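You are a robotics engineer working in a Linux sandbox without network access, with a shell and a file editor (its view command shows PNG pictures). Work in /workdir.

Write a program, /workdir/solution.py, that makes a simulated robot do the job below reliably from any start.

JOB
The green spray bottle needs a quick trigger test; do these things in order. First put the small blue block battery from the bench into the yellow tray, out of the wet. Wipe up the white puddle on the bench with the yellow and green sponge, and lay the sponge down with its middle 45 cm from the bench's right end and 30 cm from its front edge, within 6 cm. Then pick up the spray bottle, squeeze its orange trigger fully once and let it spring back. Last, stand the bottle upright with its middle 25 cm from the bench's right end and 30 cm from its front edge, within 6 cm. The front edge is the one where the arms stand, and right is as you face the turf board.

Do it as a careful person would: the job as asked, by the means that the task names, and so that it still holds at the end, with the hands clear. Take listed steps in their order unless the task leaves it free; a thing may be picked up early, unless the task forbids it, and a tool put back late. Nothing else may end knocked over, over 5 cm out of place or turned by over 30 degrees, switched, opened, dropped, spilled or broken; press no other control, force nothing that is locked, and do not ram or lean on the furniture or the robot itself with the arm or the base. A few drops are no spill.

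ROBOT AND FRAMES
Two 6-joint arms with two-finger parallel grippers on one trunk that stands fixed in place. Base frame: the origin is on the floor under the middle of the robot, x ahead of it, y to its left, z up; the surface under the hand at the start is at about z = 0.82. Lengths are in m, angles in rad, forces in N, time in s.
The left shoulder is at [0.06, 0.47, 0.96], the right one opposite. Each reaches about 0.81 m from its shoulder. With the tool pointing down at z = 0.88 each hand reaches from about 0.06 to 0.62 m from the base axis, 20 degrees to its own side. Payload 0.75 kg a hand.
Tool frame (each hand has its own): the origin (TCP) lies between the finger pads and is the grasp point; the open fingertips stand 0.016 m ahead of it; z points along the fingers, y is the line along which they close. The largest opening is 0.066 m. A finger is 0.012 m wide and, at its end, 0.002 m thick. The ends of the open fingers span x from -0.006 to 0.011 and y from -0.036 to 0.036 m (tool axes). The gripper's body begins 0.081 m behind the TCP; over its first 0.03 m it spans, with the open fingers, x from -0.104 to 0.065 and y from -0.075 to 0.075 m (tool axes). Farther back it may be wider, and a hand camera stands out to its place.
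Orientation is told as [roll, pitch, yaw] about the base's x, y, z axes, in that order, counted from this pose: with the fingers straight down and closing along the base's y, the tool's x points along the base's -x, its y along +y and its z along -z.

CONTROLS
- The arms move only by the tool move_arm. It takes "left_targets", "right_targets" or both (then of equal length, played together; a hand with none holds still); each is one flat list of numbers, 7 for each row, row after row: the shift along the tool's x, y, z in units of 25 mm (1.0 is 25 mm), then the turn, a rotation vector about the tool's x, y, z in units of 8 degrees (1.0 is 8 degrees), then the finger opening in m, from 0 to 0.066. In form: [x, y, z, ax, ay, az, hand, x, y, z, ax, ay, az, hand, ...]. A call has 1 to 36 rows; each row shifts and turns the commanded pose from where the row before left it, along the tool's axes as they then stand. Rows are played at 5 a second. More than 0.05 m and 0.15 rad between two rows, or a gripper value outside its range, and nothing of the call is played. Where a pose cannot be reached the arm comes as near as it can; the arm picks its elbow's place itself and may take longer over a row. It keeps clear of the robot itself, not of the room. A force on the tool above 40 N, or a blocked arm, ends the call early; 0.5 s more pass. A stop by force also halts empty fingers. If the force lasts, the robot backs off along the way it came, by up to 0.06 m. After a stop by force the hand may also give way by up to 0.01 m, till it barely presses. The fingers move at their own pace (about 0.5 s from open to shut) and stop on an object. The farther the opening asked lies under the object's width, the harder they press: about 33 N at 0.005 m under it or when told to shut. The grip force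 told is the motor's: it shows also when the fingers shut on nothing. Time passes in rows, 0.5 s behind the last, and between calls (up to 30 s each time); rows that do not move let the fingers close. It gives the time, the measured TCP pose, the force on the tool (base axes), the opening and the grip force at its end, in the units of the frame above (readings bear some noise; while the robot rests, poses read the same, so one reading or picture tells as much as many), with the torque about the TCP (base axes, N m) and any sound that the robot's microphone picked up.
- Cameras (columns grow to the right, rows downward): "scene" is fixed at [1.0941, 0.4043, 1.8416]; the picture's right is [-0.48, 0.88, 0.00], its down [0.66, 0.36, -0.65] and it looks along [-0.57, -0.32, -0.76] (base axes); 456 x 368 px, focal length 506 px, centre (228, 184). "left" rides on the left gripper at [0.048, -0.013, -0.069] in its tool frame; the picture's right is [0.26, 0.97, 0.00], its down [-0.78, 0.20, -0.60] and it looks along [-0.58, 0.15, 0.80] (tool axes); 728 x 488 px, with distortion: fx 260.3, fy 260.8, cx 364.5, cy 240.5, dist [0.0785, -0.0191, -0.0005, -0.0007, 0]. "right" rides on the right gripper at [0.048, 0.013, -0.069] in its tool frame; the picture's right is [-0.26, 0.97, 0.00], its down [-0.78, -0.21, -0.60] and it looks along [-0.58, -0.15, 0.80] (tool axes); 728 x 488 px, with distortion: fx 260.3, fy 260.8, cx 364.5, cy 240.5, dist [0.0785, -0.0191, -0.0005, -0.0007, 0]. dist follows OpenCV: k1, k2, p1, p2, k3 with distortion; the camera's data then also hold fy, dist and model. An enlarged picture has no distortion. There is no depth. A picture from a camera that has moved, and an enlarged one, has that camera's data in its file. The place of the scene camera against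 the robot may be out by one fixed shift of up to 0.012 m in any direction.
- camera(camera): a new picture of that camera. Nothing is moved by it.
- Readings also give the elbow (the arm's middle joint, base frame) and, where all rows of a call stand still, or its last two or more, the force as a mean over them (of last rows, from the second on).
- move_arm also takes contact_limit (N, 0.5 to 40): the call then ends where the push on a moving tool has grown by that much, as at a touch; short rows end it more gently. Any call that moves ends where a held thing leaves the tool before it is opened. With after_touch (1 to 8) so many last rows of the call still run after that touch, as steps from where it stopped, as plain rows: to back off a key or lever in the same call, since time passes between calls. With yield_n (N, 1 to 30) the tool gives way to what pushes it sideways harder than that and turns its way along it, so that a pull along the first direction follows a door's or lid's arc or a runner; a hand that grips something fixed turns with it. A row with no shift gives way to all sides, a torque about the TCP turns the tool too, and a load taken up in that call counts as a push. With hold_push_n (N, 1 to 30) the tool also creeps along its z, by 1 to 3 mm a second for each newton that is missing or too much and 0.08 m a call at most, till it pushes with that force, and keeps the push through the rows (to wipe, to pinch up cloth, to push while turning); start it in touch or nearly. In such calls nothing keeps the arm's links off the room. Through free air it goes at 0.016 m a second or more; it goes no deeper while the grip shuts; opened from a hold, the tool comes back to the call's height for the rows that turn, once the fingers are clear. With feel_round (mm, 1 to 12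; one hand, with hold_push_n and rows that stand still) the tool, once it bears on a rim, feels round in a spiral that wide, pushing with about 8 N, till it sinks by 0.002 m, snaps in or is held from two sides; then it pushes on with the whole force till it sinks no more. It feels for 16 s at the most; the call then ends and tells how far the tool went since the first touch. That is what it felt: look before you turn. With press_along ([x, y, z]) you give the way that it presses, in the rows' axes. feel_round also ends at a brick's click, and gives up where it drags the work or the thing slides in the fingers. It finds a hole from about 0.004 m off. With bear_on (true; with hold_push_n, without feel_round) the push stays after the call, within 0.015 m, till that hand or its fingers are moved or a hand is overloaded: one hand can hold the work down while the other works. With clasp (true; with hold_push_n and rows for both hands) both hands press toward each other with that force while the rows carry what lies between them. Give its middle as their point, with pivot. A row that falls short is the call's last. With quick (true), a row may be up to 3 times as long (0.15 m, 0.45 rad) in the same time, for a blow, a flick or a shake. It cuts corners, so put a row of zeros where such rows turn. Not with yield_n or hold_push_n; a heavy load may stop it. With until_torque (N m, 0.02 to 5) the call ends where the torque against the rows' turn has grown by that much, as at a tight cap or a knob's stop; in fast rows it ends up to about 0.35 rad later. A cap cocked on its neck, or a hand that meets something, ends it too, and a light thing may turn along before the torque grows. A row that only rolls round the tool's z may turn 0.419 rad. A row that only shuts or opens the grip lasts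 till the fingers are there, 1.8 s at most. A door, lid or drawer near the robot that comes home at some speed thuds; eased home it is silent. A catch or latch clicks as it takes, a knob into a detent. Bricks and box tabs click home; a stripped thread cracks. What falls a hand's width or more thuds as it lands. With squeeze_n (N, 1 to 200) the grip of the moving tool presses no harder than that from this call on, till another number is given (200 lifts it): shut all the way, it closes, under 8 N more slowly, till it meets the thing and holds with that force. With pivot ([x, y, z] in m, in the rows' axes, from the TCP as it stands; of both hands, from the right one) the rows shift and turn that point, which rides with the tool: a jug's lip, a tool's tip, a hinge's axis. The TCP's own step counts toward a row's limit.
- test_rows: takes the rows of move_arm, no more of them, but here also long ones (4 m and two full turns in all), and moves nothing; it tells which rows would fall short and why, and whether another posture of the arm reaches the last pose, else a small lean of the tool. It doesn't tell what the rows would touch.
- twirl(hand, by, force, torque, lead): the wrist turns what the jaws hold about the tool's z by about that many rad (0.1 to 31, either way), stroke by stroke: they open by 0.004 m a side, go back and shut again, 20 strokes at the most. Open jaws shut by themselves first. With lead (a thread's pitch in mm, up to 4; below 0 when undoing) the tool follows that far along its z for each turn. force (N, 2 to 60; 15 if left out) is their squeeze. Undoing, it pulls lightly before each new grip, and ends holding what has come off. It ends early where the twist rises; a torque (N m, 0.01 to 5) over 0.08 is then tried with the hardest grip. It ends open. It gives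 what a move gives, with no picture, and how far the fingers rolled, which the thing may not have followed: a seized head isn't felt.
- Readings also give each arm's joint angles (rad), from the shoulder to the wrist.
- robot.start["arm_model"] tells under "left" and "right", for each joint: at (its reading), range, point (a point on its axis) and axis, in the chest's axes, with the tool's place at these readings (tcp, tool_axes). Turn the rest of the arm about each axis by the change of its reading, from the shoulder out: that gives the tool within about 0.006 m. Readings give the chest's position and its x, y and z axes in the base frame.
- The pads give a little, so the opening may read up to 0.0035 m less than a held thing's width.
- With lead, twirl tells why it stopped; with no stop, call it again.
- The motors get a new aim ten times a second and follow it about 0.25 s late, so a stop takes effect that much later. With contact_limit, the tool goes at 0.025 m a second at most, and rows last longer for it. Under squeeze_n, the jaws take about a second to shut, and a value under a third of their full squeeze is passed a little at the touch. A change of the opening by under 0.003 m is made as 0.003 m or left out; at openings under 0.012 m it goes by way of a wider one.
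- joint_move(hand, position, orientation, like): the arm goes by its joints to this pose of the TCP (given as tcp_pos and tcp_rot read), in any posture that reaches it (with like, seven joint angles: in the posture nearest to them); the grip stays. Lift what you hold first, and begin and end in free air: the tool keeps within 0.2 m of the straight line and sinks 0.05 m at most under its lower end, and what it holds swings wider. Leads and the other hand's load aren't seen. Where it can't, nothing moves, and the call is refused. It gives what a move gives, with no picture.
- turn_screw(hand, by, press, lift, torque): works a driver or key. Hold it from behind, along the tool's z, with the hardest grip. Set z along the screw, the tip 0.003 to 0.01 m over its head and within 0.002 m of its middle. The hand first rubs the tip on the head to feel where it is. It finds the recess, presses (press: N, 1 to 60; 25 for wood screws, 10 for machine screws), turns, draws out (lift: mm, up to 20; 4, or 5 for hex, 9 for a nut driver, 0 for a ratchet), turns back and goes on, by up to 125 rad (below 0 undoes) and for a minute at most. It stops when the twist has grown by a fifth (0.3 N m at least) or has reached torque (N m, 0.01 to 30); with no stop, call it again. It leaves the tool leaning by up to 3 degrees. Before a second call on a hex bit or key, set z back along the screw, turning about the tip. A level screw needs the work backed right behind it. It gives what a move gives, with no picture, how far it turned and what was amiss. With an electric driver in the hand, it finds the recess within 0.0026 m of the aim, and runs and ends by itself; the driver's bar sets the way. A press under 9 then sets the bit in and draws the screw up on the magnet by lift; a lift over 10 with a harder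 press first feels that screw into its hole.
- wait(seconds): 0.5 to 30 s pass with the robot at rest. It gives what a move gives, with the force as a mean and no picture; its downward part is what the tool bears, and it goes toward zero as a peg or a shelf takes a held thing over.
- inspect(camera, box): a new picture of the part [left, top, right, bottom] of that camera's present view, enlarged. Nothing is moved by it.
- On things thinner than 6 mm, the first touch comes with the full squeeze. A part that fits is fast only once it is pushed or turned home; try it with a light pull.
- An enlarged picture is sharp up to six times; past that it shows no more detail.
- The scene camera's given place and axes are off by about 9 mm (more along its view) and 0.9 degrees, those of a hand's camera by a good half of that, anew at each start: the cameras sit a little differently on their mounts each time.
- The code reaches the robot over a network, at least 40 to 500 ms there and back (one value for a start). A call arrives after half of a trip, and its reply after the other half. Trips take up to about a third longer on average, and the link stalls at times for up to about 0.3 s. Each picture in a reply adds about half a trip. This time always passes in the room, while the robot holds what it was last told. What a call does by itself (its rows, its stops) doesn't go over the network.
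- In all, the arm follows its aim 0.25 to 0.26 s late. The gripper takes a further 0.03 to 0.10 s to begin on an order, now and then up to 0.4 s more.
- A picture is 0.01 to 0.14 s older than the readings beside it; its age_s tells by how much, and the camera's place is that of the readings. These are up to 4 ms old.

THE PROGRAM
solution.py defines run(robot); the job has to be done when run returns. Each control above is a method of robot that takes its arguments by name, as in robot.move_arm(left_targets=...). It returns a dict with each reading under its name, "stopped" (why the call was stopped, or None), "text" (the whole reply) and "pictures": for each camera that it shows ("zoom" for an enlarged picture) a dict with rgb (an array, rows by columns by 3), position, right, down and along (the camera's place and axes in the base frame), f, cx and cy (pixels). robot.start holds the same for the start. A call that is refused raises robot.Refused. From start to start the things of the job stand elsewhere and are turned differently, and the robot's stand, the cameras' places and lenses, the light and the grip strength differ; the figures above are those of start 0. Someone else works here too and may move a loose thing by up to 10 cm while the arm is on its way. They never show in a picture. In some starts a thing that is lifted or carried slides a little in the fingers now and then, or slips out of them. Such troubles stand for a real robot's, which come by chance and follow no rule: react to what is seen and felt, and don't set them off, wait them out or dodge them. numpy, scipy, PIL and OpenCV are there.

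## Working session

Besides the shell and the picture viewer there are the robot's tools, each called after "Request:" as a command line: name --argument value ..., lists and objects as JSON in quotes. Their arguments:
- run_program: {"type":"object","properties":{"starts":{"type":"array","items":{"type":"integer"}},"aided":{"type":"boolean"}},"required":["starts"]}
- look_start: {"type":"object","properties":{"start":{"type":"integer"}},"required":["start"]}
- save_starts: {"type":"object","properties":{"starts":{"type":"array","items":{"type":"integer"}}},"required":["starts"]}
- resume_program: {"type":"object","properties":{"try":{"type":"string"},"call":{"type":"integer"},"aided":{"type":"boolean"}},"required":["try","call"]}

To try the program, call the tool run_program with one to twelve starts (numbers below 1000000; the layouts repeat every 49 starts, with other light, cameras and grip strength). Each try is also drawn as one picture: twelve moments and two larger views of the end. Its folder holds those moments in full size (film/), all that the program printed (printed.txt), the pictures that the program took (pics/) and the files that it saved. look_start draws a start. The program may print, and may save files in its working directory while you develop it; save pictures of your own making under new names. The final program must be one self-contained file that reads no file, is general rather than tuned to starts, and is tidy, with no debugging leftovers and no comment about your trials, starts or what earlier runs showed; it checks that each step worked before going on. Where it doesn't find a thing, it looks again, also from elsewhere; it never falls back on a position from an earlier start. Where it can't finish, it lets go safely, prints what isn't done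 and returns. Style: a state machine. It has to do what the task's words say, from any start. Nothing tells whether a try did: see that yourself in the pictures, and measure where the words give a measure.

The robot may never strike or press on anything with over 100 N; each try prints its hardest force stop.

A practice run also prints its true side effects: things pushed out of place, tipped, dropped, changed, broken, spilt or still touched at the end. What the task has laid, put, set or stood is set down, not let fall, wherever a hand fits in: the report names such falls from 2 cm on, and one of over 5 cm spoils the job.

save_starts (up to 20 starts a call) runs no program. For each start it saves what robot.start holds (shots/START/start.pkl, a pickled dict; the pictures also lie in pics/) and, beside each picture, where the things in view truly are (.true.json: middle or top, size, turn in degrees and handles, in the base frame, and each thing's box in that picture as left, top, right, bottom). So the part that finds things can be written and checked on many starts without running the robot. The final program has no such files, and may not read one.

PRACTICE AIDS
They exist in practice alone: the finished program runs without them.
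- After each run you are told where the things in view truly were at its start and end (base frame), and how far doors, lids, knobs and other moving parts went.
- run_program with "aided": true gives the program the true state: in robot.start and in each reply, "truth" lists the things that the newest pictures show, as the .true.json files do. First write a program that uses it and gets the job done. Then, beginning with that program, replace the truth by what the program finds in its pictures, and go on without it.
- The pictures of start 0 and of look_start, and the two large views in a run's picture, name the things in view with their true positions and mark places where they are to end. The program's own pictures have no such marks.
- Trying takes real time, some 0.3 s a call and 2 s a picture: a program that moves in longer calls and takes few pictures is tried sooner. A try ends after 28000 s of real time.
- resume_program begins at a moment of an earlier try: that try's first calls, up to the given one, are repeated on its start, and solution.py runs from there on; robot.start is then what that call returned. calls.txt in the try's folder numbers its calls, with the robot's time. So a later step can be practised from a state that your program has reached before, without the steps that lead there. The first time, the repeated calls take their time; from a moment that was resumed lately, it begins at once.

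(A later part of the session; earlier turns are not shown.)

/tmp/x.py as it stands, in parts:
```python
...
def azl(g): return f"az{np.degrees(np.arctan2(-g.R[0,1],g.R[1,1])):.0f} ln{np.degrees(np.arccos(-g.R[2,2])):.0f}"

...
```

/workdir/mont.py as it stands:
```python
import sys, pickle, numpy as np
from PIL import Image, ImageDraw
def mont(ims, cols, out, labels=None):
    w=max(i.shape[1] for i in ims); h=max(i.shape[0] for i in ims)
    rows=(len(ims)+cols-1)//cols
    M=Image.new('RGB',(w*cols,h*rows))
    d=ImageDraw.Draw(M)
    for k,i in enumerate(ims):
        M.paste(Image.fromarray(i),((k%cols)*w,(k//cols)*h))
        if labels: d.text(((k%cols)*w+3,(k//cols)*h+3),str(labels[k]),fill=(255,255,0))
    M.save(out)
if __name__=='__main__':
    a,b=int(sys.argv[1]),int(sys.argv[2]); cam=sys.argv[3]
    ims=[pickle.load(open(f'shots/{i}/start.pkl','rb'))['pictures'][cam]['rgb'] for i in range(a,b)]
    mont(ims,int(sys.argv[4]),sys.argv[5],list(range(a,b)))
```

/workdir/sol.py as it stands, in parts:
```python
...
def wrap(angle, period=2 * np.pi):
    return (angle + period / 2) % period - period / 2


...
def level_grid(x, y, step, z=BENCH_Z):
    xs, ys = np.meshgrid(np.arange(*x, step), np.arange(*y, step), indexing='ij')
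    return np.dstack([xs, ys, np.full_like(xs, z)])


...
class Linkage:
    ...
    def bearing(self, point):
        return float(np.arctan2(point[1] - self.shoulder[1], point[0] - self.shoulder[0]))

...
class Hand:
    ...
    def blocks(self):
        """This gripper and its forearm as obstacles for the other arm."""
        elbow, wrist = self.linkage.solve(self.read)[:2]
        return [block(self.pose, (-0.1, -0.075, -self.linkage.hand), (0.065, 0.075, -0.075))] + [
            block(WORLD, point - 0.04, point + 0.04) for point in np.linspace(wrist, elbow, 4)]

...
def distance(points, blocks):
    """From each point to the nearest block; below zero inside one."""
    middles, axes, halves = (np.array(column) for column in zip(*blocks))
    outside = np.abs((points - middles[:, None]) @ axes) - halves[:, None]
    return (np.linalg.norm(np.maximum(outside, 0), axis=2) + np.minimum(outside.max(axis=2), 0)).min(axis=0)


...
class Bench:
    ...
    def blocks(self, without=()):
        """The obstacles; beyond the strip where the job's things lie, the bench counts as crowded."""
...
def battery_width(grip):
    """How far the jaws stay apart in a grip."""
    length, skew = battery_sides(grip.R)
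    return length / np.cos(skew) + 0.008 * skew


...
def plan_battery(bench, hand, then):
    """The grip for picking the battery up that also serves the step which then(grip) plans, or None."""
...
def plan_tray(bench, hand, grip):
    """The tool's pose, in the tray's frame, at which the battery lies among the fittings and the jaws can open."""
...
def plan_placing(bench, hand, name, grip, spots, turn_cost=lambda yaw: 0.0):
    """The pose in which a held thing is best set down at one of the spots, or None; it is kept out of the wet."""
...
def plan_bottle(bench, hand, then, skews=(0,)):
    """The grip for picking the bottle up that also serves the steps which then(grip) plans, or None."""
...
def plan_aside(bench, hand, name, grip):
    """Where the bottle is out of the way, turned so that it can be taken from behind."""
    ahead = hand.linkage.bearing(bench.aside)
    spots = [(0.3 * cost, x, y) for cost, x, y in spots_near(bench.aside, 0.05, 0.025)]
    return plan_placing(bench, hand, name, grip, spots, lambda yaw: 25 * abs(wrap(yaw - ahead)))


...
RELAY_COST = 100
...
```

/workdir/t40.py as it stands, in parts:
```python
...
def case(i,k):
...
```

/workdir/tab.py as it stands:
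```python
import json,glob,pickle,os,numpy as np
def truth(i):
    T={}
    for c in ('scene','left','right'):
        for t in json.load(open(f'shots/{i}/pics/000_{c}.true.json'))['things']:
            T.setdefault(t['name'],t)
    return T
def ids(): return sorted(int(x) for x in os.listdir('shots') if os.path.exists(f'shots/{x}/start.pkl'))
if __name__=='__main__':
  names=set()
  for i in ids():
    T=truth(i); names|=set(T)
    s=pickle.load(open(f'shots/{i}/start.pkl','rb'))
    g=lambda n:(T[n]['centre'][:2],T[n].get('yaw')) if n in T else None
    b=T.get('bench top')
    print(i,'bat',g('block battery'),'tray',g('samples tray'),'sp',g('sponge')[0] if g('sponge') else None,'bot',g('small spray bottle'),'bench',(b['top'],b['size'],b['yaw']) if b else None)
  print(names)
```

View /workdir/v/z.png

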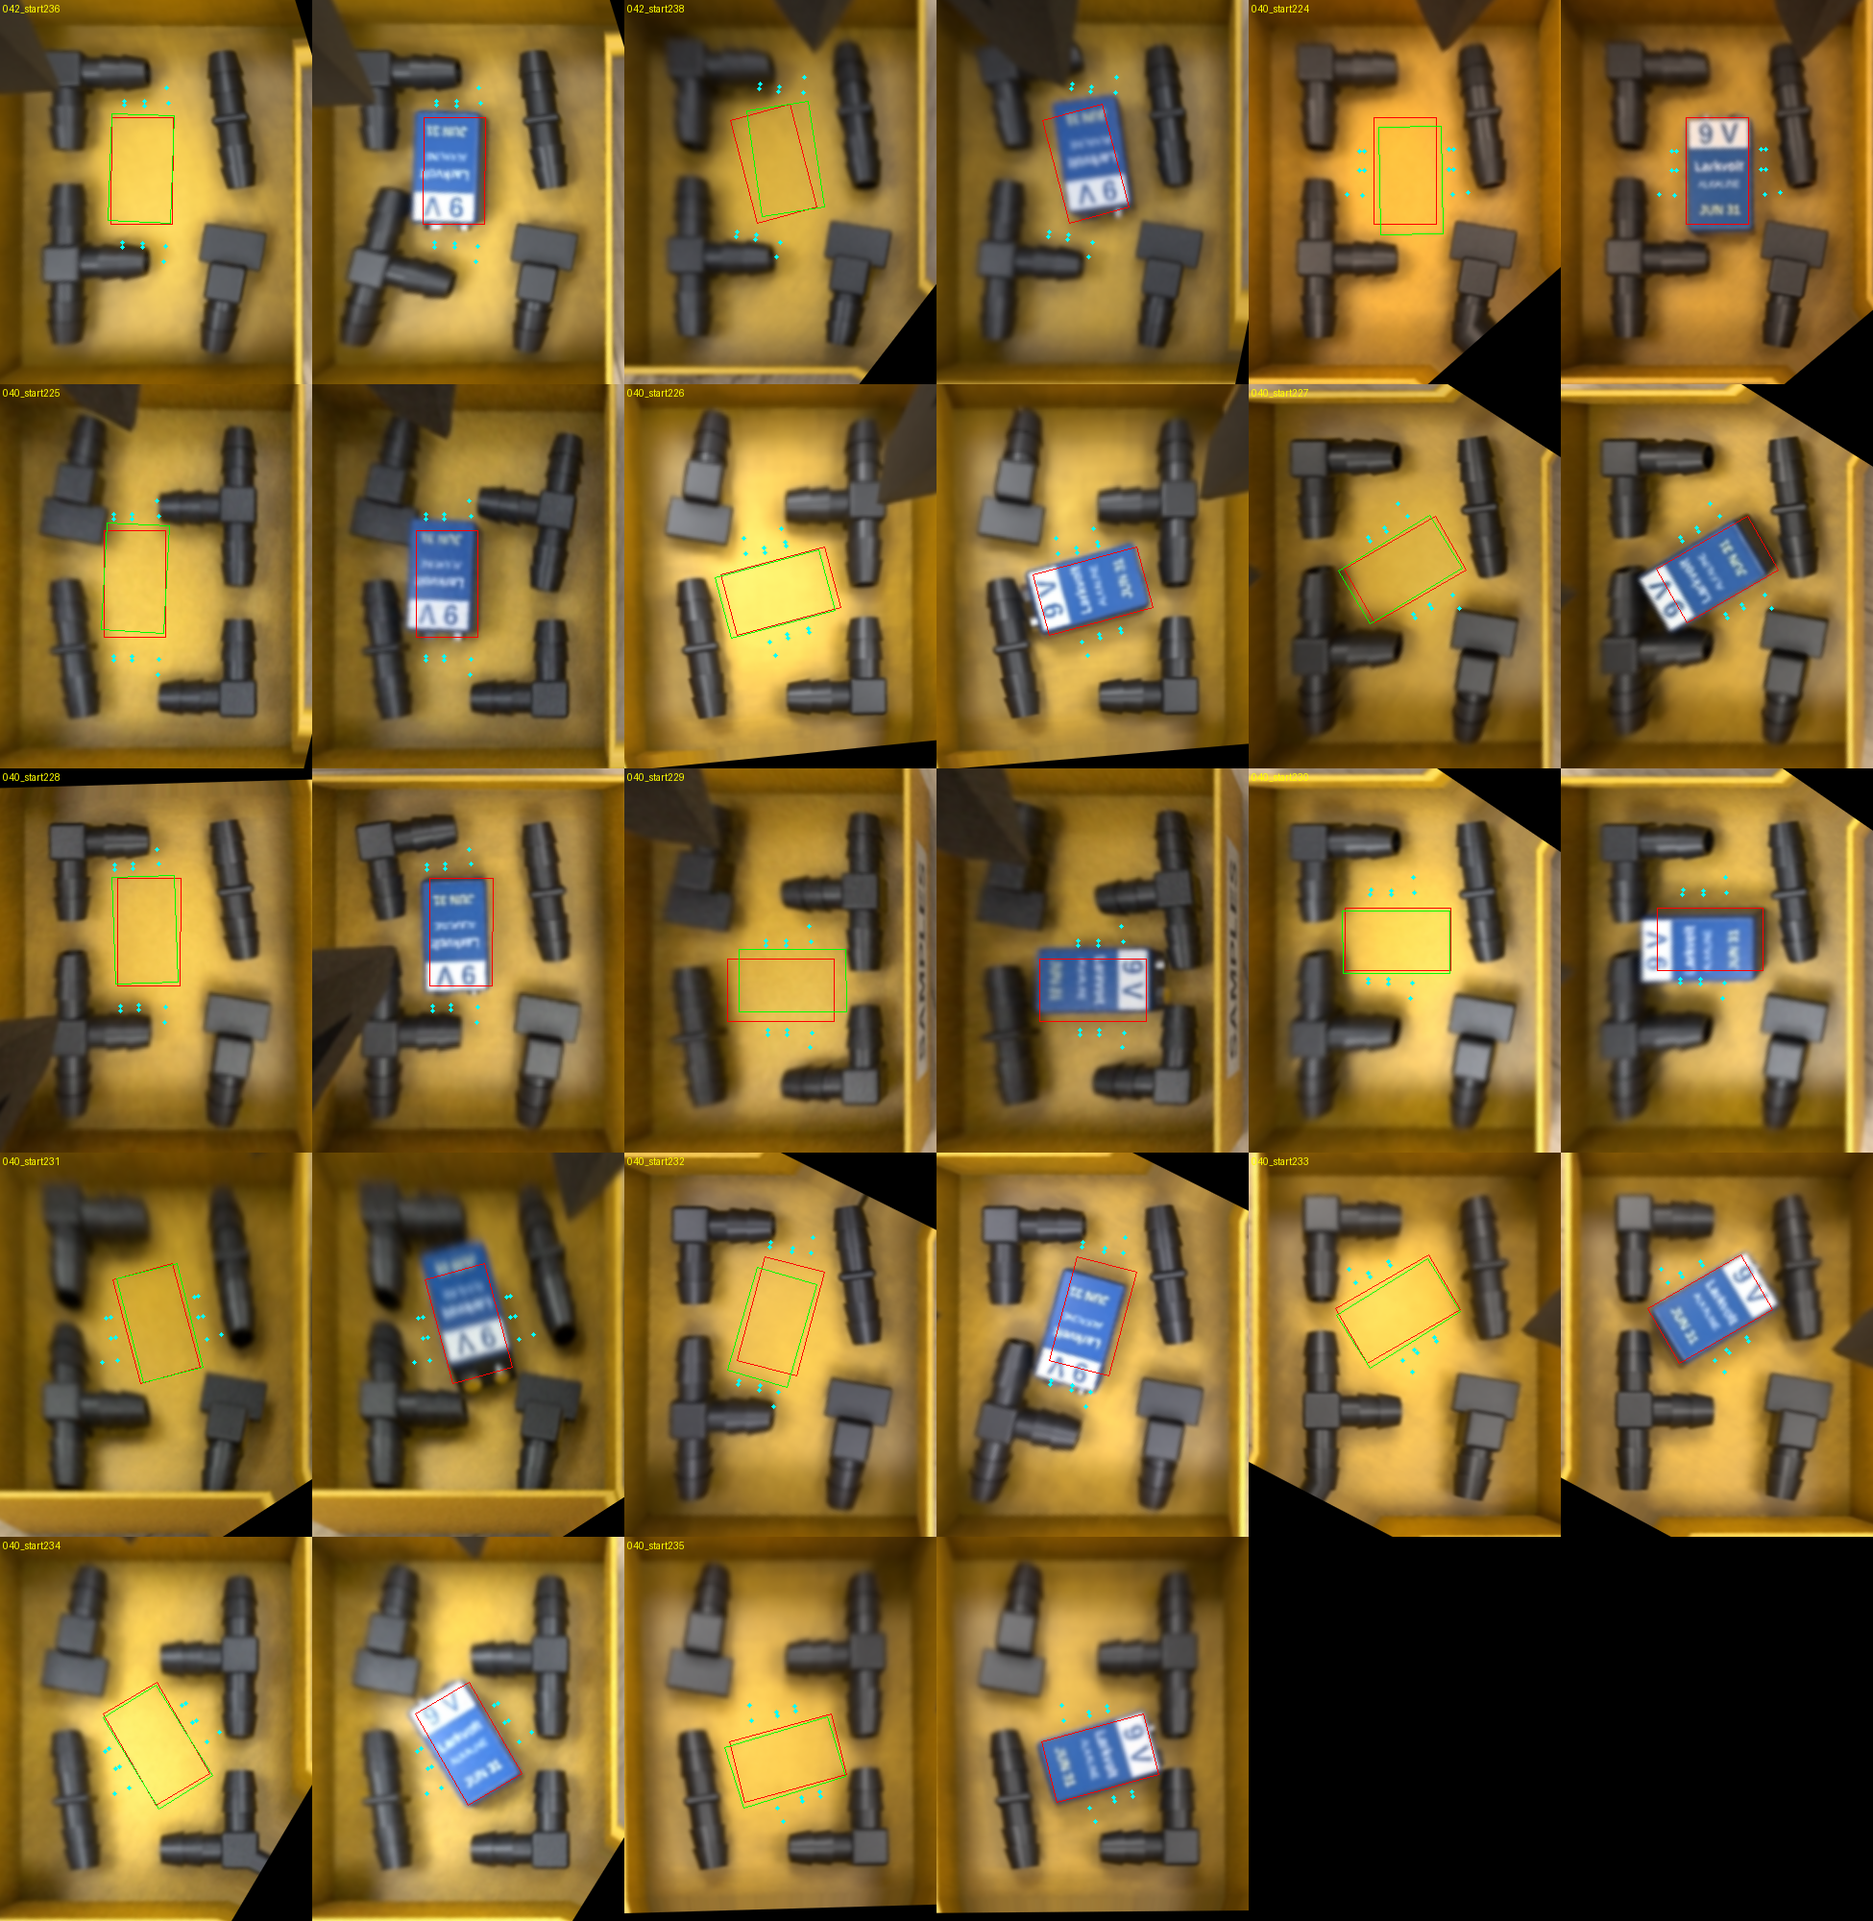

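```bash
cd /workdir && cat off.py; cat ed.py; cat dev.py | head -30; ls shots | wc -l; ls v | head -50 | tr '\n' ' '
```

```text
# offline views from a run's pics/ folder (no rec.pkl needed)
import json, glob, numpy as np, cv2, importlib.util, sys
exec(''.join(open(f).read() for f in sorted(glob.glob('/workdir/src/*.py'))))
np.set_printoptions(suppress=True, linewidth=200, precision=3)
def note(*a): pass
def pic(run, name):
    p = json.load(open(f'/workdir/runs/{run}/pics/{name}.json')); p['rgb'] = cv2.imread(f'/workdir/runs/{run}/pics/{name}.png')[..., ::-1].copy(); return p
def mount0(side):
    s = 1 if side == 'left' else -1
    A = np.column_stack([[s*.26,.97,0],[-.78,s*.2,-.6],[-.58,s*.15,.8]])
    return Pose([.048,-s*.013,-.069], Rotation.from_matrix(A).as_matrix())
class OffHand(Hand):
    def __init__(s, run, side):
        s.run, s.side, s.mount, s.mount_found = run, side, mount0(side), False
        s.wood = View(pic(run, '000_' + side)).wood; s.w = OPEN; s.error = np.zeros(6)
        s.at(sorted(f.split('/')[-1][:3] for f in glob.glob(f'/workdir/runs/{run}/pics/*_{side}.png'))[1])
    width = property(lambda s: s.w)
    def at(s, n, w=OPEN):
        s.w = w; v = View(pic(s.run, f'{int(n):03d}_{s.side}'), s.wood)
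        read = v.camera * mount0(s.side).inverse()
        if not s.mount_found: s._find_mount(v)
        v.tool, v.mount = nudged(read, s.error), s.mount
        v.hide(fingers(w), s.mount.inverse(), 3); return v
def draw(v, shape, rel, edges=None, im=None):
    im = np.ascontiguousarray(np.clip(v.rgb, 0, 255).astype(np.uint8)) if im is None else im
    for _, _, px in v.outlines(shape, rel): cv2.polylines(im, [np.round(px).astype(np.int32)], True, (255, 0, 0), 1)
    if edges is not None:
        for q in edges[2]: cv2.circle(im, tuple(np.round(q).astype(int)), 1, (0, 255, 255), -1)
    return im
def sub(p,old,new):
    s=open(p).read(); assert s.count(old)==1,(p,old,s.count(old)); open(p,'w').write(s.replace(old,new))
def between(p,a,b,new):
    s=open(p).read(); i=s.index(a); j=s.index(b,i); open(p,'w').write(s[:i]+new+s[j:])
GEO,SHP,VIS,ARM,PLN,BEN,GRA,JOB=['src/'+n+'.py' for n in('10_geometry','20_shapes','30_vision','40_arm','50_plan','55_bench','57_grasps','60_job')]
import pickle, json, os, sys, time, numpy as np, cv2
import sol
from sol import *
from mont import mont
from tab import truth, ids
np.set_printoptions(precision=4,suppress=True,linewidth=170)
def start(i): return pickle.load(open(f'shots/{i}/start.pkl','rb'))
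def tcp(r,h): return Pose(r[h+'_tcp_pos'],Rotation.from_euler('xyz',r[h+'_tcp_rot']).as_matrix()@TOOL_DOWN)
def draw(im,view,shape,rel,col=(255,0,255),k=1):
    for _,_,at,_ in outline_points(view,shape,rel):
        for u,v in at:
            x,y=int(round((u+.5)*k-.5)),int(round((v+.5)*k-.5))
            if 0<=y<im.shape[0] and 0<=x<im.shape[1]: im[y:y+(1 if k<2 else 2),x:x+(1 if k<2 else 2)]=col
def img(view,k=1,gamma=1):
    im=(255*(np.clip(view.rgb,0,255)/255)**gamma).astype('u1')
    return cv2.resize(im,None,fx=k,fy=k,interpolation=cv2.INTER_CUBIC) if k!=1 else im
def true_poses(T):
    P={}
    for n,k in (('block battery','battery'),('samples tray','tray'),('sponge','sponge'),('small spray bottle','bottle')):
        if n not in T: continue
        t=T[n]; x,y=t['centre'][:2]
        if k=='sponge':
            c=np.array(t['corners'])[:,:2]; e=[c[1]-c[0]+c[2]-c[3],c[2]-c[1]+c[3]-c[0]]; e=max(e,key=np.linalg.norm); yaw=np.arctan2(e[1],e[0])
        else: yaw=np.radians(t['yaw']+{'battery':90,'tray':0,'bottle':180}[k])
        if k=='bottle': x,y=np.array([x,y])-0.0095*heading(yaw)[:2]
        P[k]=Pose.on_bench(x,y,yaw)
    return P
SH={'battery':BATTERY,'tray':TRAY,'sponge':SPONGE,'bottle':BOTTLE}
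def calib(v,tool,opening=OPEN):
    m=tool.inverse()*v.camera
51
a.png b.png m0.png m1.png m2.png m3.png o.txt stow_040_start224.pkl stow_040_start225.pkl stow_040_start226.pkl stow_040_start227.pkl stow_040_start228.pkl stow_040_start229.pkl stow_040_start230.pkl stow_040_start231.pkl stow_040_start232.pkl stow_040_start233.pkl stow_040_start234.pkl stow_040_start235.pkl stow_042_start236.pkl stow_042_start238.pkl stow_042_start244.pkl z.png z238.png z_81.png z_82.png 
```

```bash
cd /workdir && grep -l "plan_battery" t*.py e*.py | tr '\n' ' '; f=$(grep -l "plan_battery" t*.py | xargs ls -t | head -1); echo; echo $f; cat $f; cat tab.py | head -20; grep -h -E "^(battery plan|tray plan)" runs/0[23]*/log.txt runs/040*/log.txt | awk '{print $1,$3,$4,$5}' | grep battery | awk '{a=$4; sub("az","",a); a=a<0?-a:a; k=(a>50&&a<130)?"ends":"sides"; n[$2" "k]++} END{for(k in n)print k,n[k]}'
```

```text
t16.py t34.py t40.py e17.py 
t40.py
from t16 import *
import sys
def bat_story(b,L,R):
    o=[];T=b.things; asided=False
    for k in range(5):
        h,c=L,plan_battery(b,L,lambda g:plan_tray(b,L,g))
        if c is None:
            h,c=R,plan_battery(b,R,lambda g:plan_relay(b,R,L,'battery',g))
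        if c is None:
            c=plan_battery(b,L,lambda g:plan_relay(b,L,L,'battery',g)) if asided else None
            if c: return o+['LEFT-RELAY']
        if c is None:
            if asided: return o+['FAIL']
            c=plan_bottle(b,R,lambda g:plan_aside(b,R,g),range(-24,25,8))
            if not c: return o+['ASIDE-NONE']
            T['bottle']=plan_aside(b,R,c.result).result; asided=True; o.append('aside'); continue
        o.append(f'{h.side[0].upper()}{c.cost:.0f}')
        if h is L: return o
        T['battery']=plan_relay(b,R,L,'battery',c.result).result
    return o+['FAIL-LOOP']
import os
MS=float(os.environ.get("MS",.965))
def case(i,k):
    rng=np.random.default_rng(100*i+k); b,L,R=setup(i); tray_room(b,i)
    for h in (L,R): h.error=np.r_[rng.normal(0,.002,2),rng.normal(0,.004),np.radians(rng.normal(0,2.8,3))]
    T=b.things; L.linkage.most_stretch=R.linkage.most_stretch=MS
    for n in T: T[n]=T[n].moved(np.r_[rng.normal(0,.004,2),0])
    if k>=2:
        while True:
            p=T['battery'].moved(np.r_[heading(rng.uniform(0,6.3))[:2]*rng.uniform(.03,.09),0])
            if p.p[0]<b.front+.43 and distance(p(points_of(BATTERY)),sum((blocks_of(KINDS[n].shape,T[n]) for n in T if n!='battery'),[])).min()>.015: break
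        T['battery']=p
    return b,L,R
def one(a):
    b,L,R=case(*a); p=b.things['battery']; t=b.things['tray'].inverse()(p.p)
    gapw=distance(p(points_of(BATTERY)),blocks_of(TRAY,b.things['tray'])).min()
    return a,p.p[:2].round(3),round(np.degrees(p.yaw)),f'f{b.front:.2f} dL{np.linalg.norm(p.p[:2]-L.linkage.shoulder[:2]):.3f} dR{np.linalg.norm(p.p[:2]-R.linkage.shoulder[:2]):.3f} gap{gapw:.3f}',bat_story(b,L,R)
if __name__=='__main__':
    A=eval(sys.argv[1]) if len(sys.argv)>1 else [(i,k) for i in range(49) if i!=30 for k in range(5)]
    bad=[]
    with Pool(2) as p:
        for r in p.imap(one,A):
            if r[-1][-1][0] not in 'L' or 'RELAY' in r[-1][-1] or len(sys.argv)>1: print(*r,flush=True); bad.append(r[0])
    print(len(A),bad)
import json,glob,pickle,os,numpy as np
def truth(i):
    T={}
    for c in ('scene','left','right'):
        for t in json.load(open(f'shots/{i}/pics/000_{c}.true.json'))['things']:
            T.setdefault(t['name'],t)
    return T
def ids(): return sorted(int(x) for x in os.listdir('shots') if os.path.exists(f'shots/{x}/start.pkl'))
if __name__=='__main__':
  names=set()
  for i in ids():
    T=truth(i); names|=set(T)
    s=pickle.load(open(f'shots/{i}/start.pkl','rb'))
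    g=lambda n:(T[n]['centre'][:2],T[n].get('yaw')) if n in T else None
    b=T.get('bench top')
    print(i,'bat',g('block battery'),'tray',g('samples tray'),'sp',g('sponge')[0] if g('sponge') else None,'bot',g('small spray bottle'),'bench',(b['top'],b['size'],b['yaw']) if b else None)
  print(names)
right sides 16
left sides 113
left ends 28
right ends 11
```

```bash
cd /workdir && sed -n 1,45p t16.py
```

```text
from dev import *
from multiprocessing import Pool
PUD=pickle.load(open('puddles.pkl','rb'))
class Fake:
    def __init__(s,i): s.start=start(i)
def azl(g): return f"az{np.degrees(g.azimuth):.0f}/{np.degrees(np.arccos(-g.R[2,2])):.0f}"
def setup(i):
    P,f,r=layout(i); b=Bench(); b.things=P
    if f is None: f,r={17:(.24,-.45),18:(.19,-.45),24:(.24,-.45),36:(.19,-.4),40:(.24,-.35)}[i]
    b.front,b.right=f,r
    b.wet=PUD[0][2]-PUD[0][2].mean(0)+[f+.14,r+.40,BENCH_Z]
    R=Fake(i); L,R=Hand(R,'left'),Hand(R,'right'); L.twin,R.twin=R,L
    return b,L,R
def tray_room(b,i):
    T=truth(i); g=b.things['tray'](TRAY_GRID); bl=[]
    for n,t in T.items():
        if n.startswith('barbed'):
            s=np.array(t['size'])/2; bl.append(block(Pose(t['centre'],turn_z(np.radians(t['yaw']))),-s*[1,.7,1],s*[1,.7,1]))
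    taken=distance(g.reshape(-1,3),bl).reshape(g.shape[:2])<0 if bl else np.zeros(g.shape[:2],bool)
    b.tray_room=.002*cv2.distanceTransform((~taken).astype('u1'),cv2.DIST_L2,5)
def story(b,L,R):
    o=[]; T=b.things
    def aside():
        c=plan_bottle(b,R,lambda g:plan_aside(b,R,g),range(-24,25,8))
        if not c: o.append('ASIDE-NONE'); return False
        o.append(f'aside {c.cost:.0f} {azl(c.result)} s{R.linkage.stretch(T["bottle"]*c.result):.2f}'); T['bottle']=plan_aside(b,R,c.result).result; return True
    for k in range(4):
        h,c=L,plan_battery(b,L,lambda g:plan_tray(b,L,g))
        if c is None or c.cost>RELAY_COST:
            r=plan_battery(b,R,lambda g:plan_relay(b,R,L,'battery',g))
            if r and (c is None or r.cost+RELAY_COST<c.cost): h,c=R,r
        if c is None:
            if not aside(): break
            continue
        o.append(f'bat{h.side[0].upper()} {c.cost:.0f} {azl(c.result)} s{h.linkage.stretch(T["battery"]*c.result):.2f}')
        if h is L: break
        T['battery']=plan_relay(b,R,L,'battery',c.result).result; o.append(str(T['battery'].p[:2].round(2)))
    else: o.append('BAT-FAIL')
    del T['battery']
    def later(g):
        l=plan_goal(b,L,'sponge',g); return l and both(l,plan_strokes(b,L,g))
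    for k in range(2):
        c=plan_sponge(b,L,later)
        if c or not aside(): break
    if c:
```

```bash
cd /workdir && cat > t51.py <<'E'
from t40 import *
import sol
TC=float(os.environ.get('TC',15))
def relay(bench, giver, taker, name, grip):
    points = level_grid((bench.front + 0.1, bench.front + 0.33), (-0.09, 0.16), 0.03).reshape(-1, 3)
    far = np.linalg.norm((points - taker.linkage.shoulder)[:, :2], axis=1) - 0.6
    cramped = 0.06 - distance(points, bench.blocks([name]))
    spots = zip(500 * np.maximum(far, 0) + 1000 * np.maximum(cramped, 0), *points.T[:2])
    facing = taker.linkage.bearing((0.45, 0.0))
    return plan_placing(bench, giver, name, grip, spots, lambda yaw: TC * abs(wrap(yaw - facing, np.pi)))
def story(b,L,R):
    o=[];T=b.things; asided=False; n=0
    for k in range(6):
        h,c=L,plan_battery(b,L,lambda g:plan_tray(b,L,g))
        if c is None or c.cost>RELAY_COST:
            r=plan_battery(b,R,lambda g:relay(b,R,L,'battery',g))
            if r and (c is None or r.cost+RELAY_COST<c.cost): h,c=R,r
        if c is None:
            if asided: return o+['FAIL']
            c=plan_bottle(b,R,lambda g:plan_aside(b,R,'bottle',g),range(-24,25,8))
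            if not c: return o+['ASIDE-NONE']
            T['bottle']=plan_aside(b,R,'bottle',c.result).result; asided=True; o.append('aside'); continue
        ends=battery_width(c.result)>.04
        o.append(f'{h.side[0].upper()}{"e" if ends else "s"}{c.cost:.0f}/{azl(c.result)}')
        if h is L:
            if not ends or n>=2: return o
            t=time.time(); r=relay(b,L,L,'battery',c.result); t=time.time()-t
            if not r: return o+['NO-RELAY']
        else: t=0; r=relay(b,R,L,'battery',c.result)
        d=np.linalg.norm(r.result.p-T['battery'].p); T['battery']=r.result; n+=1; o.append(f'->{r.cost:.0f} {r.result.p[:2].round(2)} y{np.degrees(r.result.yaw):.0f} d{d:.2f} t{t:.1f}')
    return o+['FAIL-LOOP']
def one(a):
    b,L,R=case(*a); p=b.things['battery']
    return a,p.p[:2].round(2),round(np.degrees(p.yaw)),story(b,L,R)
if __name__=='__main__':
    A=eval(sys.argv[1]) if len(sys.argv)>1 else [(i,k) for i in range(49) if i!=30 for k in (0,2)]
    with Pool(2) as p:
        for r in p.imap(one,A):
            if len(r[-1])>1 or r[-1][0][1]!='s': print(*r,flush=True)
    print(len(A))
E
cat src/*.py > sol.py; sed -n 1,3p sol.py >/dev/null; grep -n "^def note\|note *=" sol.py dev.py | head; time python3 t51.py 2>&1 | tail -60
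```

```text
(1, 0) [0.57 0.21] 97 ['Le137/az-66/45', '->15 [0.4  0.12] y-45 d0.19 t0.2', 'Ls0/az-0/15']
(1, 2) [0.6  0.18] 97 ['Le56/az-90/30', '->8 [0.52 0.15] y120 d0.09 t0.0', 'Ls1/az180/15']
(3, 0) [0.65 0.14] -111 ['Le114/az90/40', '->7 [0.55 0.15] y-60 d0.10 t0.0', 'Le67/az90/30', '->8 [0.52 0.15] y-60 d0.03 t0.0', 'Le55/az90/25']
(3, 2) [0.58 0.16] -111 ['Le69/az90/25', '->8 [0.52 0.15] y-60 d0.06 t0.0', 'Le55/az90/25', '->8 [0.52 0.15] y-60 d0.00 t0.0', 'Le55/az90/25']
(8, 0) [0.46 0.18] 60 ['Le50/az-90/5', '->8 [0.44 0.15] y120 d0.04 t0.0', 'Le55/az-90/15', '->8 [0.47 0.15] y120 d0.03 t0.0', 'Le54/az-90/15']
(8, 2) [0.41 0.18] 60 ['Le68/az-90/0', '->8 [0.44 0.15] y120 d0.04 t0.0', 'Le55/az-90/15', '->8 [0.47 0.15] y120 d0.03 t0.1', 'Le54/az-90/15']
(9, 0) [0.5  0.14] -94 ['Le52/az90/15', '->8 [0.49 0.15] y-60 d0.02 t0.0', 'Le56/az90/15', '->8 [0.49 0.15] y-60 d0.00 t0.0', 'Le56/az90/15']
(10, 0) [ 0.58 -0.04] -159 ['Rs47/az180/40', '->11 [0.34 0.12] y-90 d0.29 t0.0', 'Le53/az90/25', '->8 [0.52 0.15] y-60 d0.18 t0.0', 'Le55/az90/25']
(10, 2) [0.57 0.04] -159 ['Le133/az98/40', '->8 [0.34 0.12] y135 d0.25 t0.0', 'Le59/az90/25', '->8 [0.52 0.15] y-60 d0.18 t0.0', 'Le55/az90/25']
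(12, 2) [ 0.58 -0.06] 101 ['Re70/az-82/40', '->13 [0.47 0.03] y165 d0.14 t0.0', 'Ls72/az180/30']
(13, 0) [ 0.59 -0.06] 142 ['aside', 'Re58/az-98/40', '->2 [0.46 0.03] y135 d0.16 t0.0', 'Ls59/az180/20']
(14, 0) [ 0.66 -0.1 ] -2 ['Re165/az66/50', '->20 [0.46 0.03] y-45 d0.23 t0.0', 'Ls70/az-0/20']
(14, 2) [ 0.62 -0.06] -2 ['Re142/az66/50', '->20 [0.46 0.03] y-45 d0.18 t0.0', 'Ls70/az-0/20']
(15, 2) [0.51 0.18] -163 ['Le86/az90/5', '->8 [0.46 0.15] y-60 d0.06 t0.1', 'Le62/az90/15', '->8 [0.46 0.15] y-60 d0.00 t0.0', 'Le62/az90/15']
(17, 0) [ 0.52 -0.09] 71 ['Re58/az-82/25', '->19 [0.46 0.  ] y120 d0.11 t0.0', 'Ls69/az180/20']
(17, 2) [ 0.59 -0.12] 71 ['Re85/az-82/40', '->19 [0.46 0.  ] y120 d0.18 t0.0', 'Ls68/az180/20']
(20, 0) [ 0.59 -0.06] -112 ['Rs77/az164/40', '->14 [0.34 0.12] y-105 d0.31 t0.0', 'Ls9/az-0/25']
(20, 2) [0.62 0.02] -112 ['Le115/az90/50', '->27 [0.37 0.15] y-60 d0.28 t0.2', 'Ls6/az-0/25']
(24, 0) [ 0.54 -0.08] 136 ['Re34/az-90/30', '->1 [0.46 0.03] y135 d0.13 t0.0', 'Ls68/az180/20']
(29, 0) [ 0.54 -0.05] 51 ['Le104/az-90/45', '->19 [0.34 0.15] y120 d0.28 t0.1', 'Ls11/az180/25']
(29, 2) [0.56 0.02] 51 ['Le63/az-90/35', '->10 [0.34 0.15] y120 d0.25 t0.1', 'Ls11/az180/20']
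(32, 0) [0.64 0.08] 67 ['Le144/az-90/45', '->16 [0.55 0.15] y120 d0.11 t0.2', 'Ls69/az180/30']
(32, 2) [0.6  0.09] 67 ['Le91/az-90/30', '->8 [0.52 0.15] y120 d0.10 t0.0', 'Le61/az-90/20', '->8 [0.49 0.15] y120 d0.03 t0.0', 'Le59/az-90/15']
(34, 2) [0.57 0.14] -71 ['Le75/az90/30', '->8 [0.54 0.15] y-60 d0.04 t0.0', 'Le62/az90/25', '->8 [0.51 0.15] y-60 d0.03 t0.0', 'Le55/az90/20']
(35, 0) [ 0.62 -0.13] -29 ['Re122/az106/50', '->23 [0.48 0.03] y-45 d0.21 t0.0', 'Ls66/az-0/25']
(35, 2) [ 0.65 -0.2 ] -29 ['Re84/az82/40', '->16 [0.51 0.03] y-45 d0.27 t0.0', 'Ls63/az-0/30']
(36, 0) [0.51 0.02] 53 ['Le63/az-90/30', '->8 [0.5  0.12] y120 d0.10 t0.0', 'Le64/az-90/25', '->9 [0.47 0.12] y120 d0.03 t0.1', 'Le55/az-90/15']
(36, 2) [0.46 0.04] 53 ['Le50/az-90/15', '->9 [0.47 0.12] y120 d0.09 t0.0', 'Le55/az-90/15', '->9 [0.47 0.12] y120 d0.00 t0.1', 'Le55/az-90/15']
(37, 0) [ 0.66 -0.1 ] 0 ['Re177/az66/50', '->20 [0.46 0.03] y-45 d0.24 t0.0', 'Ls61/az-0/20']
(37, 2) [ 0.62 -0.15] 0 ['Rs90/az24/35', '->17 [0.46 0.03] y15 d0.24 t0.0', 'Le51/az-90/20', '->12 [0.4  0.06] y105 d0.07 t0.1', 'Le54/az-90/15']
(40, 0) [0.63 0.12] 49 ['Le57/az-90/40', '->20 [0.46 0.03] y90 d0.20 t0.2', 'Ls11/az180/25']
(40, 2) [0.64 0.07] 49 ['Le75/az-90/45', '->27 [0.46 0.03] y90 d0.18 t0.2', 'Ls13/az180/25']
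(42, 0) [ 0.54 -0.04] 84 ['Le185/az-106/45', '->17 [0.41 0.  ] y120 d0.13 t0.1', 'Ls66/az180/20']
(42, 2) [ 0.53 -0.11] 84 ['aside', 'Re43/az-90/35', '->4 [0.44 0.  ] y135 d0.14 t0.0', 'Ls73/az180/20']
(44, 0) [0.56 0.1 ] 48 ['Le71/az-90/30', '->8 [0.5  0.12] y120 d0.07 t0.1', 'Le62/az-90/30', '->8 [0.5  0.12] y120 d0.00 t0.0', 'Le62/az-90/30']
(44, 2) [0.59 0.11] 48 ['Le77/az-90/30', '->8 [0.5  0.12] y120 d0.09 t0.1', 'Le62/az-90/30', '->8 [0.5  0.12] y120 d0.00 t0.1', 'Le62/az-90/30']
(48, 0) [0.62 0.23] 84 ['Le70/az-90/30', '->8 [0.52 0.15] y120 d0.13 t0.0', 'Le56/az-90/25', '->8 [0.52 0.15] y120 d0.00 t0.0', 'Le56/az-90/25']
(48, 2) [0.64 0.29] 84 ['Le71/az-90/25', '->8 [0.52 0.15] y120 d0.18 t0.0', 'Le56/az-90/25', '->8 [0.52 0.15] y120 d0.00 t0.0', 'Le56/az-90/25']
96
real	2m40.028s
user	5m6.312s
sys	0m1.308s
```

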